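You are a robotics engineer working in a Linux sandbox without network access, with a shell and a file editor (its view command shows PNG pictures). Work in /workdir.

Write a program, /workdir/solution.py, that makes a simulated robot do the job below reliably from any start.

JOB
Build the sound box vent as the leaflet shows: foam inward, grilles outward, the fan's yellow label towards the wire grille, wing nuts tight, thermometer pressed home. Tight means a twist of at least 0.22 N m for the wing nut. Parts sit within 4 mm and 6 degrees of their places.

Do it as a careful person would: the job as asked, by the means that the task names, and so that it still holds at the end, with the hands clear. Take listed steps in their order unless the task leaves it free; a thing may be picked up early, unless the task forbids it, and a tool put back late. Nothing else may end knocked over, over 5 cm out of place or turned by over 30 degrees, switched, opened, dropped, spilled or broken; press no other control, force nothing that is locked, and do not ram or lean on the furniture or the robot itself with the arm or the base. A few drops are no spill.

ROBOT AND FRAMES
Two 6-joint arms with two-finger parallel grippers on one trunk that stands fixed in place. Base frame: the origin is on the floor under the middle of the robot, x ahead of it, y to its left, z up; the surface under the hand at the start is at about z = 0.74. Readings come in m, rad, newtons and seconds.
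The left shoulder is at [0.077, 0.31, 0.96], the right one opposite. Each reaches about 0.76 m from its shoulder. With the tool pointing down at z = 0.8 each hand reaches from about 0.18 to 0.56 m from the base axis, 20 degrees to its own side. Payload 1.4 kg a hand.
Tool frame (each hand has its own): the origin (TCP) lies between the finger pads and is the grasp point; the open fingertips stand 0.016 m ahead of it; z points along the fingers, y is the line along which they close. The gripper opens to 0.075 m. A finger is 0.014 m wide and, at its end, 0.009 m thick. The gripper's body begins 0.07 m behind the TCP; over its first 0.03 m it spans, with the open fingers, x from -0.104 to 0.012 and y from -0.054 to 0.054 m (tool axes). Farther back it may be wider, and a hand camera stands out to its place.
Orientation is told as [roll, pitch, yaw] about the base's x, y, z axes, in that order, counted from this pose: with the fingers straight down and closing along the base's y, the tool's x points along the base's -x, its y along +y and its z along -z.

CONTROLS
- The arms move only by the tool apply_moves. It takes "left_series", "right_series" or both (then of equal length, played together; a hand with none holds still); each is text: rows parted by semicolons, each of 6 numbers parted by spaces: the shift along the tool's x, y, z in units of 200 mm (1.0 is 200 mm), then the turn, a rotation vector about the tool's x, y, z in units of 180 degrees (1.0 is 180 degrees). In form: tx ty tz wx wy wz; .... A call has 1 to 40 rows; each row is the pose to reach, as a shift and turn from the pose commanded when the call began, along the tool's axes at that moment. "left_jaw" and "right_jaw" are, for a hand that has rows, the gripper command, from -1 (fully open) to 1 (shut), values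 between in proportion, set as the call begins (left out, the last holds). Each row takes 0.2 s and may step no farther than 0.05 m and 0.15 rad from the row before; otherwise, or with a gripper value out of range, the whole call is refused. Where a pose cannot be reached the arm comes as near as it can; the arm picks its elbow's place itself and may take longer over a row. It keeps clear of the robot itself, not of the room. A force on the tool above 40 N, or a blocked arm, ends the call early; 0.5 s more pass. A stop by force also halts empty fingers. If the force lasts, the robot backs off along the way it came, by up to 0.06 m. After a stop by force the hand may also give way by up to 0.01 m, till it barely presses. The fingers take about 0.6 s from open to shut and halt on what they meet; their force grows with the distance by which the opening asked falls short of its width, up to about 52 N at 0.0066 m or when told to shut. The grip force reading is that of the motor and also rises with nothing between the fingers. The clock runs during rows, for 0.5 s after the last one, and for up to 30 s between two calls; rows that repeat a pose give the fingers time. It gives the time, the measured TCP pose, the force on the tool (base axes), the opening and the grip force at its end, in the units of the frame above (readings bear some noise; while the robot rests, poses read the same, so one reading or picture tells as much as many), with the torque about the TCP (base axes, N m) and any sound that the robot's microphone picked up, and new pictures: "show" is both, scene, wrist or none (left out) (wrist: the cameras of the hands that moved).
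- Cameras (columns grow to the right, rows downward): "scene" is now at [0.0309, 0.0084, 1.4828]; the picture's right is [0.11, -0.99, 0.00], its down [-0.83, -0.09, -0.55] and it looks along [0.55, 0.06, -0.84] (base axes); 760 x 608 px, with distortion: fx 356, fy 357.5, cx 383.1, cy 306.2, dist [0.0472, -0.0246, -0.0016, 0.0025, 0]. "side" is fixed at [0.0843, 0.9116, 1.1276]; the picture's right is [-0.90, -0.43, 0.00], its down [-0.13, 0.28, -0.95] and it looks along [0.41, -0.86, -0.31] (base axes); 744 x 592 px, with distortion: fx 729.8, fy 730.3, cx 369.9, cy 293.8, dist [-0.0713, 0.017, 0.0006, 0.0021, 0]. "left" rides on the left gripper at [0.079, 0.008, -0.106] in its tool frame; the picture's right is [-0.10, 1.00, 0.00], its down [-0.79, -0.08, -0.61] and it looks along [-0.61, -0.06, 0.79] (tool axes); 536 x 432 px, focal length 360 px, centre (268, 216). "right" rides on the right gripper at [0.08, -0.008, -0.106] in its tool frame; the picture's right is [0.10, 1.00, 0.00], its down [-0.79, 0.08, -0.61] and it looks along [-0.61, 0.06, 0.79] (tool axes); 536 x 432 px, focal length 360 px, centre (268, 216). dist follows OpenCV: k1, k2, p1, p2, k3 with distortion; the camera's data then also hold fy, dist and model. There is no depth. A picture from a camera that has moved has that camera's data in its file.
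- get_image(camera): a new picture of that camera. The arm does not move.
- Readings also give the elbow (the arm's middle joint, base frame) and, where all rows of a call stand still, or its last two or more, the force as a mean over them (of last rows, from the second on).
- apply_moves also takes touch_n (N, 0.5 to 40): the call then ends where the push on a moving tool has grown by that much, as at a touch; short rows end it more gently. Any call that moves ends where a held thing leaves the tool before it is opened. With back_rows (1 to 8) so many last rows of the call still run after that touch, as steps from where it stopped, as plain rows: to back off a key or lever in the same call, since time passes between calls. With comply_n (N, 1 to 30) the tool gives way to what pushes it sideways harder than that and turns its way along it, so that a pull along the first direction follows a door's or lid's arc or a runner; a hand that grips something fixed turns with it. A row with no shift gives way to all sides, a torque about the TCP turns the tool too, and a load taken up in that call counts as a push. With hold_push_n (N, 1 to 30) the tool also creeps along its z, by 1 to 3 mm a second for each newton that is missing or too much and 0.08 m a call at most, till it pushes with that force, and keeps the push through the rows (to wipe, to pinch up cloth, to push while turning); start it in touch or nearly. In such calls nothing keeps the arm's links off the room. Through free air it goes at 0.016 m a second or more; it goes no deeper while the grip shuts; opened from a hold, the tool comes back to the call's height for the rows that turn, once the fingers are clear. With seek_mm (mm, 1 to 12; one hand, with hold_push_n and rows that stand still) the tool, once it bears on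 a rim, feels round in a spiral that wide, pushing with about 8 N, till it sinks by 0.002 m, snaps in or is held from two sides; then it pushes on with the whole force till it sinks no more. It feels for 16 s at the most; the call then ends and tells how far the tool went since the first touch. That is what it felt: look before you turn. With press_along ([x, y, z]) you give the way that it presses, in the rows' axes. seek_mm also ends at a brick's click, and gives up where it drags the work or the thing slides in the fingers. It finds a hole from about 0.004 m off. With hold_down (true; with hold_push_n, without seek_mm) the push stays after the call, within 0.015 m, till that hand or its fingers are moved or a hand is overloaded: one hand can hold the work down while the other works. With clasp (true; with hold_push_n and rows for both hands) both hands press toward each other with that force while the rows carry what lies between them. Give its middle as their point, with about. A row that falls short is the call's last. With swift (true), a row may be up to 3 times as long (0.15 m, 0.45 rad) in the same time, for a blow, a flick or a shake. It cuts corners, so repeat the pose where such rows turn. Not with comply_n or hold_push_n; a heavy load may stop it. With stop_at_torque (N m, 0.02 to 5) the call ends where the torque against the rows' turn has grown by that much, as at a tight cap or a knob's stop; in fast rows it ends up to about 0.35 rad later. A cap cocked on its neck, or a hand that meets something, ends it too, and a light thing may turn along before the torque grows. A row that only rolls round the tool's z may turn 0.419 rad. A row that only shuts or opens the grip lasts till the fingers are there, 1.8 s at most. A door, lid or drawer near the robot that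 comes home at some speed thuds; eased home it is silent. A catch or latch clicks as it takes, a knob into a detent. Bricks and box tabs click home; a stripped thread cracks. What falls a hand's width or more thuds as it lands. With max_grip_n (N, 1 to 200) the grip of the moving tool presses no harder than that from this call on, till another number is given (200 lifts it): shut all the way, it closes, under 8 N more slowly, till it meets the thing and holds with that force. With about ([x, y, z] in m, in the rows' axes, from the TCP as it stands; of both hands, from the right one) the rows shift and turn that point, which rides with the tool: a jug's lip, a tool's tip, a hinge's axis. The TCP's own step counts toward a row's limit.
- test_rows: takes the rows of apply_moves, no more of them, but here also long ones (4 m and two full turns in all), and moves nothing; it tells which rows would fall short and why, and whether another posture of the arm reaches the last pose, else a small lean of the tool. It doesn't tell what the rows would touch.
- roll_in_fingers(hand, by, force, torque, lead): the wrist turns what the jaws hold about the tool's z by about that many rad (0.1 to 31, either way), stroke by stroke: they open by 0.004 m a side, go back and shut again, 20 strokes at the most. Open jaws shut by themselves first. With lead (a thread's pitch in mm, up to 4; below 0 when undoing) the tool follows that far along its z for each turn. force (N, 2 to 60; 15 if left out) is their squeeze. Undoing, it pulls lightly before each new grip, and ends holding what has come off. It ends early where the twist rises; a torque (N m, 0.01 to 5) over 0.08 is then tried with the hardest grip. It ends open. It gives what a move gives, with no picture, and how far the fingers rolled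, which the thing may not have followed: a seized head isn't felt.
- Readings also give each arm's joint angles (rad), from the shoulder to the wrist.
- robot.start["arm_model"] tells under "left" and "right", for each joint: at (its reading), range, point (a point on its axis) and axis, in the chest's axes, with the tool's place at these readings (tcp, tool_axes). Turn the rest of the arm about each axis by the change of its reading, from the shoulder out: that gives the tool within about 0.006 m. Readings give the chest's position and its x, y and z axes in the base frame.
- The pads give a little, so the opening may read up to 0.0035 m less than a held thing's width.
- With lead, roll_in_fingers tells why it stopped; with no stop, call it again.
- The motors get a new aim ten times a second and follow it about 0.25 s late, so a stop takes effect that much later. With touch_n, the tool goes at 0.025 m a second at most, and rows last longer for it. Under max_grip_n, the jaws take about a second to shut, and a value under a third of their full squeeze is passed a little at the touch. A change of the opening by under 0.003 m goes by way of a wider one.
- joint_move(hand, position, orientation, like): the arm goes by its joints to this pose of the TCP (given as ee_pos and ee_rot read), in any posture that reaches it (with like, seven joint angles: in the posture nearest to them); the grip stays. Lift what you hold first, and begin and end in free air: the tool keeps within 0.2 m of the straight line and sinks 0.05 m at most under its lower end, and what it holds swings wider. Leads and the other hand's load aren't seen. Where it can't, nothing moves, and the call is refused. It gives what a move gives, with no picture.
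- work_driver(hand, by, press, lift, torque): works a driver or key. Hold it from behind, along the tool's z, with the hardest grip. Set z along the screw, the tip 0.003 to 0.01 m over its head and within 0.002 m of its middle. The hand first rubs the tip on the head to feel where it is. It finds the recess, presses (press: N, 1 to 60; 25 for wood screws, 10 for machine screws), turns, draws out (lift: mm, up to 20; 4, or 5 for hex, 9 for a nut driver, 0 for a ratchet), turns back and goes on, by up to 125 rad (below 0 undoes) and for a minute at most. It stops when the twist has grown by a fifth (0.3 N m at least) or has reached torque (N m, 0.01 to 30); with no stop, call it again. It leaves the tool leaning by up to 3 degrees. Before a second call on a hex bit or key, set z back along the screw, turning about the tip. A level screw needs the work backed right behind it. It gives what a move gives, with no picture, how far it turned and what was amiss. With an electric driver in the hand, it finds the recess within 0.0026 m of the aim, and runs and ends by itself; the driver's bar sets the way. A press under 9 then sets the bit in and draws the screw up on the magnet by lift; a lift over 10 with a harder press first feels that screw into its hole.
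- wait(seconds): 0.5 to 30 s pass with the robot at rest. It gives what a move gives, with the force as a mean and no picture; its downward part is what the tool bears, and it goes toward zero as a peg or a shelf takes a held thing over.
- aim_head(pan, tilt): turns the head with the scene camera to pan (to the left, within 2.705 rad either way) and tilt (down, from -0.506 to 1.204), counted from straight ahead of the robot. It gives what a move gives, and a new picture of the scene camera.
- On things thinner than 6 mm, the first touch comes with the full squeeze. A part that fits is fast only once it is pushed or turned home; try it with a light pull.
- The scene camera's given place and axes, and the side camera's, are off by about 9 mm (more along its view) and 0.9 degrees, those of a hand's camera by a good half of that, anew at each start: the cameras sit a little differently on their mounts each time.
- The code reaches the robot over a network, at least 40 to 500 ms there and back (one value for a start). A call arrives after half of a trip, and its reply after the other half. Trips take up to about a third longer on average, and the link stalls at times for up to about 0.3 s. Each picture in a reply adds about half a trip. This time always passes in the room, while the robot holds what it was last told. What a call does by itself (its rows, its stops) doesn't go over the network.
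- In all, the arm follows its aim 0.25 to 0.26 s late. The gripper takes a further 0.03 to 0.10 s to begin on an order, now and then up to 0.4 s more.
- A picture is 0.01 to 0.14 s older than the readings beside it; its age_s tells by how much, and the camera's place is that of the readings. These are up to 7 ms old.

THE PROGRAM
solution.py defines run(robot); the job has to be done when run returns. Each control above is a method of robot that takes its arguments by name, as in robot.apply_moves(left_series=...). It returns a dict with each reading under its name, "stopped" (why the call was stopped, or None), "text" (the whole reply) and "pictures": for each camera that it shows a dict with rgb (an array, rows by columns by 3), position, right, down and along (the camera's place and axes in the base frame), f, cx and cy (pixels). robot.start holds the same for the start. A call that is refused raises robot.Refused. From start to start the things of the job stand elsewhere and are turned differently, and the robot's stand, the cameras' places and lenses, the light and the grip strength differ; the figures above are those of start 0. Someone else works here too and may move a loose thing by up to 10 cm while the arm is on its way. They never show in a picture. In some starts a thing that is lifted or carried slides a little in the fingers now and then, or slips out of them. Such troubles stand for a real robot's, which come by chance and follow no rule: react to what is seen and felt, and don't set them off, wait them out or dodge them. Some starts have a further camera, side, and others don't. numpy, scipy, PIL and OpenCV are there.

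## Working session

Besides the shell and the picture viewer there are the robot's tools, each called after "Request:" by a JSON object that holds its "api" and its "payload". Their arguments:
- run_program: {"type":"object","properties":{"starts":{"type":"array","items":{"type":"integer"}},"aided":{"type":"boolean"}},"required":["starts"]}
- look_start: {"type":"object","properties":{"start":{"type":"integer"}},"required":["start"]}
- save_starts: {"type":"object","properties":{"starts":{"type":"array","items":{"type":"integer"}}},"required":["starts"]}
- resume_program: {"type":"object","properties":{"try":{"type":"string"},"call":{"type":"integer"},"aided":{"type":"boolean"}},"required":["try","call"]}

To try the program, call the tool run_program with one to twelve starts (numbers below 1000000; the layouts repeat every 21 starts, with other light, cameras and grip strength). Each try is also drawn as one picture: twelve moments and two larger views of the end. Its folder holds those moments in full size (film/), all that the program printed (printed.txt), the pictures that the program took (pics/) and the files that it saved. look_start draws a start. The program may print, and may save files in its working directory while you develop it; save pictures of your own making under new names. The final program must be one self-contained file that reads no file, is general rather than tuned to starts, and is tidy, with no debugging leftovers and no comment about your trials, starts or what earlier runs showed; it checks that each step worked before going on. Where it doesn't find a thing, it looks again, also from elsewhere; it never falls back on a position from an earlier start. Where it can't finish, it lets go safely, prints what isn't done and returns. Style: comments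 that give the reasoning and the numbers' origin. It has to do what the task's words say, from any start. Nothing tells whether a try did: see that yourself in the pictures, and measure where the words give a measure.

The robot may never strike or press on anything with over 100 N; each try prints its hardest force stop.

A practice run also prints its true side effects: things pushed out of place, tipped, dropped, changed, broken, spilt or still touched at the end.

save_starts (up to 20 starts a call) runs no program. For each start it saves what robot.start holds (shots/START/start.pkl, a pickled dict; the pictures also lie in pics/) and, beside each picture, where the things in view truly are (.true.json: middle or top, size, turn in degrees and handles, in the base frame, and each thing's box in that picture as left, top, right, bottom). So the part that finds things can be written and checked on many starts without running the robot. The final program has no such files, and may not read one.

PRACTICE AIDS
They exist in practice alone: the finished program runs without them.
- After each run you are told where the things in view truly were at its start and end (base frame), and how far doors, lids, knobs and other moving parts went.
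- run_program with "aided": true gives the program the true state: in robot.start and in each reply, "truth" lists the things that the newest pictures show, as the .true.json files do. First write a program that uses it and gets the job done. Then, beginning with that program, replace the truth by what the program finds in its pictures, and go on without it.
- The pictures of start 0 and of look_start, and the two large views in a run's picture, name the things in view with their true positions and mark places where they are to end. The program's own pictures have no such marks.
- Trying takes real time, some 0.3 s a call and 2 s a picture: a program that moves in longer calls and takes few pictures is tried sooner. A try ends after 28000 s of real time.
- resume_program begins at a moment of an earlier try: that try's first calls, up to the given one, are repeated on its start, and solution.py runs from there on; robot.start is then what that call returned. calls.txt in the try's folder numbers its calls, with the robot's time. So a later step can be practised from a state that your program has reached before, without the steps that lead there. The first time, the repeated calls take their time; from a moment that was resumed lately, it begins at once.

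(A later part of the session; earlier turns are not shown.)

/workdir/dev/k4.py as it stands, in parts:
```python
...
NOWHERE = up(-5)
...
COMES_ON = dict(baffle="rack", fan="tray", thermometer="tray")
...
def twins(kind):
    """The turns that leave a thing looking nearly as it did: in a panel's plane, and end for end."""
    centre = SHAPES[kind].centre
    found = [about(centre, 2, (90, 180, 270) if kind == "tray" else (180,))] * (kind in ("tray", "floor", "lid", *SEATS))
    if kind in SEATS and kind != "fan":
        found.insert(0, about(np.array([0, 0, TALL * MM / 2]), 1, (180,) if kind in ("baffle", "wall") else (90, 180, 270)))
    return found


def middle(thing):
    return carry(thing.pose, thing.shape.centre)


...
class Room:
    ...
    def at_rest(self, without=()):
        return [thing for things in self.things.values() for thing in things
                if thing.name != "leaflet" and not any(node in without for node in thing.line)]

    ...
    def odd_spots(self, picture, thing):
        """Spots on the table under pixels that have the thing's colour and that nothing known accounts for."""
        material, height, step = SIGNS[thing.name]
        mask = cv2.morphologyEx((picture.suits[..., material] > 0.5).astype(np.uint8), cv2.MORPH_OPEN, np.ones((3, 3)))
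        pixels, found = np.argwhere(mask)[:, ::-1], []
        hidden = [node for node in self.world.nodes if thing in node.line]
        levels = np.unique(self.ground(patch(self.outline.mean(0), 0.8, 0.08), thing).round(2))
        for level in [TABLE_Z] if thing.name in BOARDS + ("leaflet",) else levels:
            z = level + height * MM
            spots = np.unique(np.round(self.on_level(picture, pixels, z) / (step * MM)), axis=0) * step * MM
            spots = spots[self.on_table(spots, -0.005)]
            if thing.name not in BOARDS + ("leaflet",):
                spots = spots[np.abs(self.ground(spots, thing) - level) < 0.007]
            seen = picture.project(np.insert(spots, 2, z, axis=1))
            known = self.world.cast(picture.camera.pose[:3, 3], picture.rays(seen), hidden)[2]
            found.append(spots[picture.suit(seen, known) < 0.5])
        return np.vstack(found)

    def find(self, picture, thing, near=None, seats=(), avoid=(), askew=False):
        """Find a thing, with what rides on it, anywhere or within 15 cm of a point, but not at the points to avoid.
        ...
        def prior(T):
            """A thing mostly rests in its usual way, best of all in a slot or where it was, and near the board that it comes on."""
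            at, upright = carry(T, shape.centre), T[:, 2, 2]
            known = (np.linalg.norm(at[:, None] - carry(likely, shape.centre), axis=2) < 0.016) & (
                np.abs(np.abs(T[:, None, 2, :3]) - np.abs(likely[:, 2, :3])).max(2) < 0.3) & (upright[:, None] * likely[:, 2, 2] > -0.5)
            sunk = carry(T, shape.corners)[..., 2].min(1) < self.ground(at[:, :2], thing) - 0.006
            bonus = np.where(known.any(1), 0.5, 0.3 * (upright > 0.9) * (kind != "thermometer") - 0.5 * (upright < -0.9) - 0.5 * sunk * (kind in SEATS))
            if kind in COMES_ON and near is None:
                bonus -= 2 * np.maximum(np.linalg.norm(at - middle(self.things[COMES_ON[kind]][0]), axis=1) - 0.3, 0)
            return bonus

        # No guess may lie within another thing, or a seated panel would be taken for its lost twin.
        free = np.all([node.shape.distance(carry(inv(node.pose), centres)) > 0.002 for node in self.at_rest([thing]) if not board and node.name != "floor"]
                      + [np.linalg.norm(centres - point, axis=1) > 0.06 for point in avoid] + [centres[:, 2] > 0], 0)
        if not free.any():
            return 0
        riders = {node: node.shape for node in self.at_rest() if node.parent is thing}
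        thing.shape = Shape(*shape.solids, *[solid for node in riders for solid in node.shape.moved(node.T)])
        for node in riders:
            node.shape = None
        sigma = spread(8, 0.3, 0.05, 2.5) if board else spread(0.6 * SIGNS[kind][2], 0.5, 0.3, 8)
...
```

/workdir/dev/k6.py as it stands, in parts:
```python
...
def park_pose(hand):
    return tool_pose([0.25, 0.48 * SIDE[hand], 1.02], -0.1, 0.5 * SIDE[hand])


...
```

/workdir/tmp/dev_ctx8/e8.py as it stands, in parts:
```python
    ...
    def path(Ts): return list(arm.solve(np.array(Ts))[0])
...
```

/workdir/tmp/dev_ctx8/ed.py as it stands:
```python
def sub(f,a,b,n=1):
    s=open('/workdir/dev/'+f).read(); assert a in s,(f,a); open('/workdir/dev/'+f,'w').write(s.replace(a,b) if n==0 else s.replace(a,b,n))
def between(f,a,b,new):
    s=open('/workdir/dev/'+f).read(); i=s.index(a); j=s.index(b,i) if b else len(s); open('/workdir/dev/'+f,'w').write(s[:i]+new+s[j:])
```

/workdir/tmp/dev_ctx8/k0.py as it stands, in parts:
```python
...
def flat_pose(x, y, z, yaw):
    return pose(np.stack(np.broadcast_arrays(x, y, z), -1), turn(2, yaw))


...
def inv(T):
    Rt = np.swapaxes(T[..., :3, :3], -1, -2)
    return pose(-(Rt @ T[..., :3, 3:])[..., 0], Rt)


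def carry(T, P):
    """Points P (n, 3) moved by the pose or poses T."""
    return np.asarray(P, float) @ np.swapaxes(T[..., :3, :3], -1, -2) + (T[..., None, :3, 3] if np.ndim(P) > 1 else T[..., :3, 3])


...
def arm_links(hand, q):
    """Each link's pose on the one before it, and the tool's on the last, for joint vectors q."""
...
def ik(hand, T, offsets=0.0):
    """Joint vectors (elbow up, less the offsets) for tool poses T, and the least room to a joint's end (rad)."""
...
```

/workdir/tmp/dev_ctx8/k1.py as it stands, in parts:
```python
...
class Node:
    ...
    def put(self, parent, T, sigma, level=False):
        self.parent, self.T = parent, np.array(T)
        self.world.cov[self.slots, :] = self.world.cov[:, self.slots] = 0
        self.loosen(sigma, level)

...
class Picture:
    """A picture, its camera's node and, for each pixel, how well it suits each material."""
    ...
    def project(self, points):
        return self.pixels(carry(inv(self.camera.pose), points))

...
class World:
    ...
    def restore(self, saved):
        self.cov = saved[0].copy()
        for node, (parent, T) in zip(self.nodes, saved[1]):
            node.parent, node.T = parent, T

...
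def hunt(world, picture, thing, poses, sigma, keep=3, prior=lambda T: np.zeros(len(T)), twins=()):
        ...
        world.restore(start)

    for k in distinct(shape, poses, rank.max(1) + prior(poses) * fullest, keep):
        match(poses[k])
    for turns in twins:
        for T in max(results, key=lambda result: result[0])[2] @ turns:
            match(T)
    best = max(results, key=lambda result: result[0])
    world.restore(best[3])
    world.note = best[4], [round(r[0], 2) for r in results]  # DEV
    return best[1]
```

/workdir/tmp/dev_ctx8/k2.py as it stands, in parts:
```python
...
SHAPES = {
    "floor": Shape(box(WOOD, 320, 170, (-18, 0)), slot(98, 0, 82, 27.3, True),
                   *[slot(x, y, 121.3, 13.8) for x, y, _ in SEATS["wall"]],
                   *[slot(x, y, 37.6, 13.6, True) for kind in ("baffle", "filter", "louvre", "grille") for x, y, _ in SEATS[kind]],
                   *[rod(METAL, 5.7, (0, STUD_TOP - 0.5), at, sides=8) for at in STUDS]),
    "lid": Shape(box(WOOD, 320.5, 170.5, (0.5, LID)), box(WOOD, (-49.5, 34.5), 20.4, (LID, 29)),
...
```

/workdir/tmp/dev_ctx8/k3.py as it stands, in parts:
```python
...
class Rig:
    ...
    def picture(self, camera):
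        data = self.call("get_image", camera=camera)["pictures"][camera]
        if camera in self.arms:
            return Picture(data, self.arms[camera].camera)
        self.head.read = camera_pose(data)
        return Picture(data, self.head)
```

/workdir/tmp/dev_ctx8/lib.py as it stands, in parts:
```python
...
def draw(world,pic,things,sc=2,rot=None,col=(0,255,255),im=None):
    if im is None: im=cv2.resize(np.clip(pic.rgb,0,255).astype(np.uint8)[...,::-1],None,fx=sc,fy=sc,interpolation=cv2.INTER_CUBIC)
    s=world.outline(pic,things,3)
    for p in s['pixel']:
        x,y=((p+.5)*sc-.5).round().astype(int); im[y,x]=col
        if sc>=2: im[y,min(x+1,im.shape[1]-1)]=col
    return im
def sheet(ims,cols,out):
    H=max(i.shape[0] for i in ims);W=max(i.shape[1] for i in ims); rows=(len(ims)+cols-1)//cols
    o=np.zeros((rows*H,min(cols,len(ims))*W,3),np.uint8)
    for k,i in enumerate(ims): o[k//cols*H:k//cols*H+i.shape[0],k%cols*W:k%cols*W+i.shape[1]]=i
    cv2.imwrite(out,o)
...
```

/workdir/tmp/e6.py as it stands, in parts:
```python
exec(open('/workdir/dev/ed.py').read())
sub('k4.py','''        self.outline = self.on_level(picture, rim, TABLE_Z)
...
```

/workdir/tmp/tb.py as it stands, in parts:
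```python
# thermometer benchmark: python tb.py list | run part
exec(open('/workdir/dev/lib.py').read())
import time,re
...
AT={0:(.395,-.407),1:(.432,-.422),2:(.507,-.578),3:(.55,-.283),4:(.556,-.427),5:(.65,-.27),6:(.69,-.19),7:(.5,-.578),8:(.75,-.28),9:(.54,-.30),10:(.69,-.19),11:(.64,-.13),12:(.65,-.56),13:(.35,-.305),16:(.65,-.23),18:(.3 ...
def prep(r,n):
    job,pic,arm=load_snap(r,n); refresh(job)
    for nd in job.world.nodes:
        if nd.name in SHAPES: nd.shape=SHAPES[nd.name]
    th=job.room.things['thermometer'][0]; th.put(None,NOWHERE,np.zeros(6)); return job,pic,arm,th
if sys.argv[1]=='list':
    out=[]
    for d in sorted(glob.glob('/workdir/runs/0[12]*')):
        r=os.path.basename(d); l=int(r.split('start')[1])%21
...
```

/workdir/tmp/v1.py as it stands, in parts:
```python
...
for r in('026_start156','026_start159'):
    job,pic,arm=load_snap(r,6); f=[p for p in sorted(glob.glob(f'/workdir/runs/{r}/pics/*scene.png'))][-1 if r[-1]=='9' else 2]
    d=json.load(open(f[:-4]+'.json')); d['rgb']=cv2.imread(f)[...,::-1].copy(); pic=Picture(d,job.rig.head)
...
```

View /workdir/tmp/a.png

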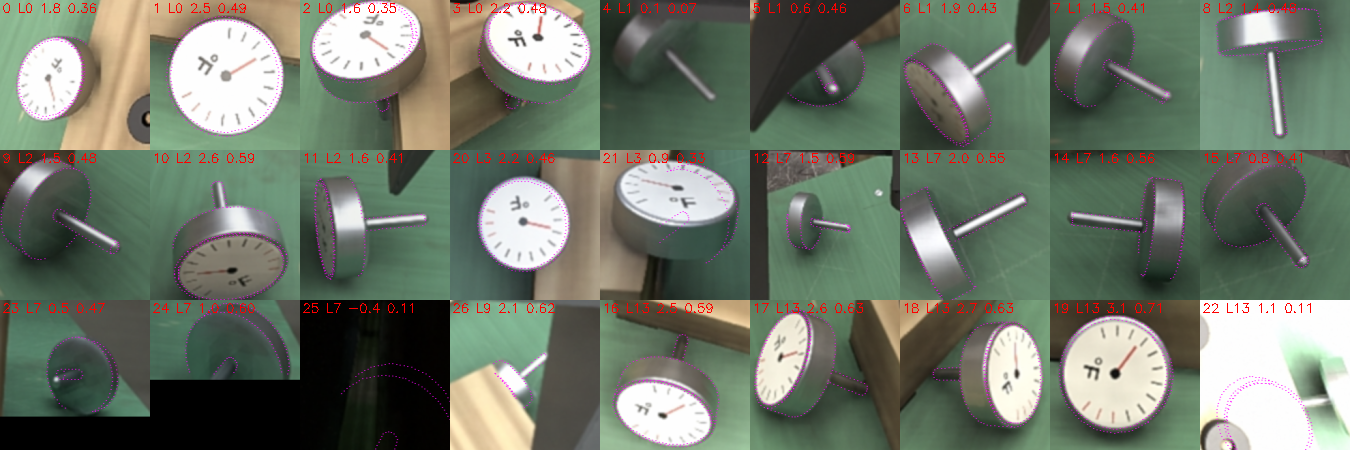

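```bash
cd /workdir; export OMP_NUM_THREADS=1 OPENBLAS_NUM_THREADS=1; python - <<'E'
exec(open('/workdir/dev/ed.py').read())
sub('k1.py','''    world.restore(best[3])
''','''    world.restore(best[3])
    thing.share = best[4][0]
''')
sub('k4.py','''    centre = SHAPES[kind].centre
''','''    centre = SHAPES[kind].centre
    if kind == "leaflet":
        # Its printed lines also pass for its edges, so it is tried farther along them.
        return [flat_pose(0, step * np.array([-2, -1, 1, 2]), 0, 0) for step in (0.025, 0.008)]
''')
sub('k4.py','''            seen = picture.project(np.insert(spots, 2, z, axis=1))
''','''            if thing.name == "thermometer":
                # The leaflet is as white as the dial, and its outline is known only roughly.
                leaflet = self.things["leaflet"][0]
                spots = spots[(np.abs(carry(inv(leaflet.pose), np.insert(spots, 2, z, axis=1))[:, :2]) > [0.025, 0.26]).any(1)]
            seen = picture.project(np.insert(spots, 2, z, axis=1))
''')
sub('k4.py','''bonus -= 2 * np.maximum(np.linalg.norm(at - middle(self.things[COMES_ON[kind]][0]), axis=1) - 0.3, 0)''','''bonus -= np.clip(8 * (np.linalg.norm(at - middle(self.things[COMES_ON[kind]][0]), axis=1) - 0.28), 0, 1)''')
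sub('k4.py','''for node in self.at_rest([thing]) if not board and node.name != "floor"]''','''for node in self.at_rest([thing]) if not board]''')
E
grep -n "def distance" -A8 dev/k1.py; grep -n "def distinct" -A12 dev/k1.py
cat > tmp/ts.py <<'E'
exec(open('/workdir/dev/lib.py').read())
import time
def say(*a): pass
src=open('/workdir/tmp/tb.py').read(); exec(src[src.index('AT='):src.index('if sys.argv')])
runs=[os.path.basename(d) for d in sorted(glob.glob('/workdir/runs/0[12]*')) if os.path.basename(d)>'018' and glob.glob(d+'/pics/004_scene.png')]
for r in runs[int(sys.argv[1])::2]:
    l=int(r.split('start')[1])%21; d=f'/workdir/runs/{r}'
    job,pic,arm,th=prep(r,int(sorted(glob.glob(d+'/snap*'))[0][-7:-4]))
    f=d+'/pics/004_scene.png'; D=json.load(open(f[:-4]+'.json')); D['rgb']=cv2.imread(f)[...,::-1].copy(); pic=Picture(D,job.rig.head)
    for a in job.arms.values():
        for node,T in zip(a.links+[a.hand],arm_links(a.name,ik(a.name,park_pose(a.name))[0])): node.read=T
    lf=job.room.things['leaflet'][0]; lf.put(None,NOWHERE,np.zeros(6)); ml=job.room.find(pic,lf)
    tried=[]; s='L%d %s leaflet %.1f:'%(l,r[4:],ml); t=time.time()
    for k in range(3):
        m=job.room.find(pic,th,None,(),tried); c=middle(th); ok=l in AT and np.linalg.norm(c[:2]-AT[l])<.04
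        s+=' %s%.1f/%.2f(%.0f,%.0f)'%('*'*ok,m,th.share,*c[:2]*1e3); tried.append(c); th.put(None,NOWHERE,np.zeros(6))
        if ok: break
    print(s,'tray %.2f'%(np.linalg.norm(middle(job.room.things['tray'][0])[:2]-AT[l]) if l in AT else 0),'%.0fs'%((time.time()-t)/(k+1)),flush=True)
E
(python tmp/ts.py 0 > tmp/o0.txt 2>&1 & python tmp/ts.py 1 > tmp/o1.txt 2>&1; wait); cat tmp/o0.txt tmp/o1.txt | sort -V | cut -c1-150
```

```text
86:    def distance(self, points):
87-        """Distance of points from the shape: below zero inside, and never overstated."""
88-        return np.maximum.reduceat(points @ self.planes[:, :3].T + self.planes[:, 3], self.first, axis=-1).min(-1)
89-
90-
91-# ---------------------------------------------------------------------------------------------
92-# What is believed about the room: a tree of poses with one covariance (a Kalman filter).
93-
94-def spread(xy, z, tilt, yaw):
468:def distinct(shape, poses, rank, count):
469-    """The numbers of the best poses that differ from each other."""
470-    marks, rank, chosen = carry(poses, shape.centre + 0.6 * shape.radius * np.eye(3)), rank.copy(), []
471-    while len(chosen) < count and np.isfinite(rank.max()):
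472-        chosen.append(k := rank.argmax())
473-        # A pose's neighbours lose some rank, so that other places get their turn too.
474-        rank -= 0.1 * abs(rank[k]) * (np.linalg.norm((marks - marks[k]).mean(1), axis=1) < shape.radius)
475-        rank[np.linalg.norm(marks - marks[k], axis=2).max(1) < 0.25 * shape.radius + 0.003] = -np.inf
476-    return chosen
477-
478-
479-def hunt(world, picture, thing, poses, sigma, keep=3, prior=lambda T: np.zeros(len(T)), twins=()):
480-    """Find a thing among many guessed poses: rank them by colour, then by edges too; improve the best by
Traceback (most recent call last):
Traceback (most recent call last):
TypeError: can't multiply sequence by non-int of type 'numpy.bool'
TypeError: can't multiply sequence by non-int of type 'numpy.bool'
  File "/workdir/tmp/ts.py", line 16, in <module>
  File "/workdir/tmp/ts.py", line 16, in <module>
    s+=' %s%.1f/%.2f(%.0f,%.0f)'%('*'*ok,m,th.share,*c[:2]*1e3); tried.append(c); th.put(None,NOWHERE,np.zeros(6))
    s+=' %s%.1f/%.2f(%.0f,%.0f)'%('*'*ok,m,th.share,*c[:2]*1e3); tried.append(c); th.put(None,NOWHERE,np.zeros(6))
                                  ~~~^~~
                                  ~~~^~~
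```

```bash
cd /workdir; export OMP_NUM_THREADS=1 OPENBLAS_NUM_THREADS=1; sed -i "s/'\*'\*ok/'*'*int(ok)/" tmp/ts.py; (python tmp/ts.py 0 > tmp/o0.txt 2>&1 & python tmp/ts.py 1 > tmp/o1.txt 2>&1; wait); cat tmp/o0.txt tmp/o1.txt | sort -V | cut -c1-150
```

```text
L7 start133 leaflet 1.7: 0.8/0.38(371,-517) 0.9/0.27(364,-81) 0.8/0.54(580,-448) tray 0.22 11s
L9 start156 leaflet 2.5: *1.2/0.45(512,-286) tray 0.18 9s
L12 start138 leaflet 2.4: *2.4/0.67(662,-529) tray 0.23 8s
L12 start159 leaflet 2.4: 1.8/0.52(661,-482) 1.4/0.50(515,-117) 1.7/0.45(373,-57) tray 0.25 11s
```

```bash
cd /workdir; export OMP_NUM_THREADS=1 OPENBLAS_NUM_THREADS=1; cat > tmp/v1.py <<'E'
exec(open('/workdir/dev/lib.py').read())
src=open('/workdir/tmp/tb.py').read(); exec(src[src.index('AT='):src.index('if sys.argv')])
ims=[]
for r in('026_start159','025_start133'):
    d=f'/workdir/runs/{r}'; job,pic,arm,th=prep(r,6)
    f=d+'/pics/004_scene.png'; D=json.load(open(f[:-4]+'.json')); D['rgb']=cv2.imread(f)[...,::-1].copy(); pic=Picture(D,job.rig.head)
    for a in job.arms.values():
        for node,T in zip(a.links+[a.hand],arm_links(a.name,ik(a.name,park_pose(a.name))[0])): node.read=T
    sp=job.room.odd_spots(pic,th); print(len(sp))
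    job.room.find(pic,th)
    im=draw(job.world,pic,job.room.at_rest(),2,col=(255,0,255))
    for p in pic.project(np.insert(sp,2,.755,axis=1)): cv2.circle(im,tuple(((p+.5)*2).astype(int)),1,(0,0,255),-1)
    cv2.polylines(im,[((pic.project(np.insert(job.room.outline,2,.74,axis=1))+.5)*2).astype(np.int32)],True,(255,0,0),1)
    ims.append(im[400:820,760:1440])
sheet(ims,2,'/workdir/tmp/a.png')
E
python tmp/v1.py | cut -c1-170
```

```text
618
   find thermometer False 1.91 (0.57 298.00 259.05) (1.76 1.79 0.92 1.91 1.07 1.70) 74160 [690.1 -507.6 762.5] [-0.8 0.7 -0.0] -131.30
760
   find thermometer False 1.18 (0.52 160.12 257.97) (0.86 0.79 1.18 0.39 0.83 0.56) 91200 [367.3 -508.2 756.8] [-1.0 0.1 -0.2] -97.76
```

View /workdir/tmp/a.png

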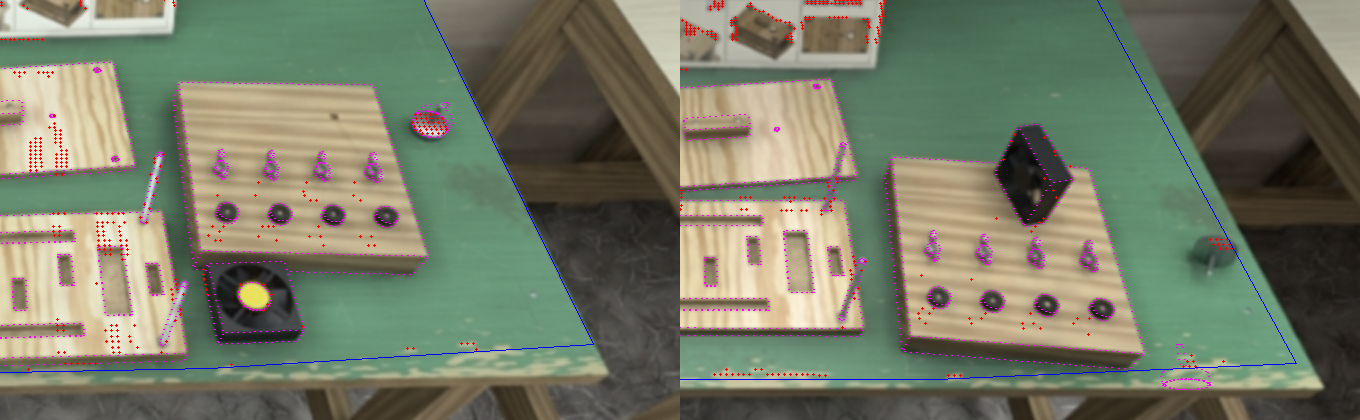

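```bash
cd /workdir; ls; wc -l dev/k*.py dev/xlog.py; cat mk.sh; ls runs | tail -12
```

```text
dev
mk.sh
mockall.sh
pics
runs
shots
solution.py
start0
tmp
   140 dev/k0.py
   519 dev/k1.py
    61 dev/k2.py
   268 dev/k3.py
   278 dev/k4.py
   258 dev/k5.py
   613 dev/k6.py
   258 dev/k7.py
    78 dev/xlog.py
  2473 total
#!/bin/bash
cd /workdir; cat dev/k[0-9].py dev/xlog.py > solution.py
echo "MODE = ${1:-'full'}" >> solution.py
python -c "import ast;ast.parse(open('solution.py').read())"
020_start55
021_start85
021_start87
022_start87
022_start98
023_start108
023_start119
024_start108
025_start133
025_start138
026_start156
026_start159
```

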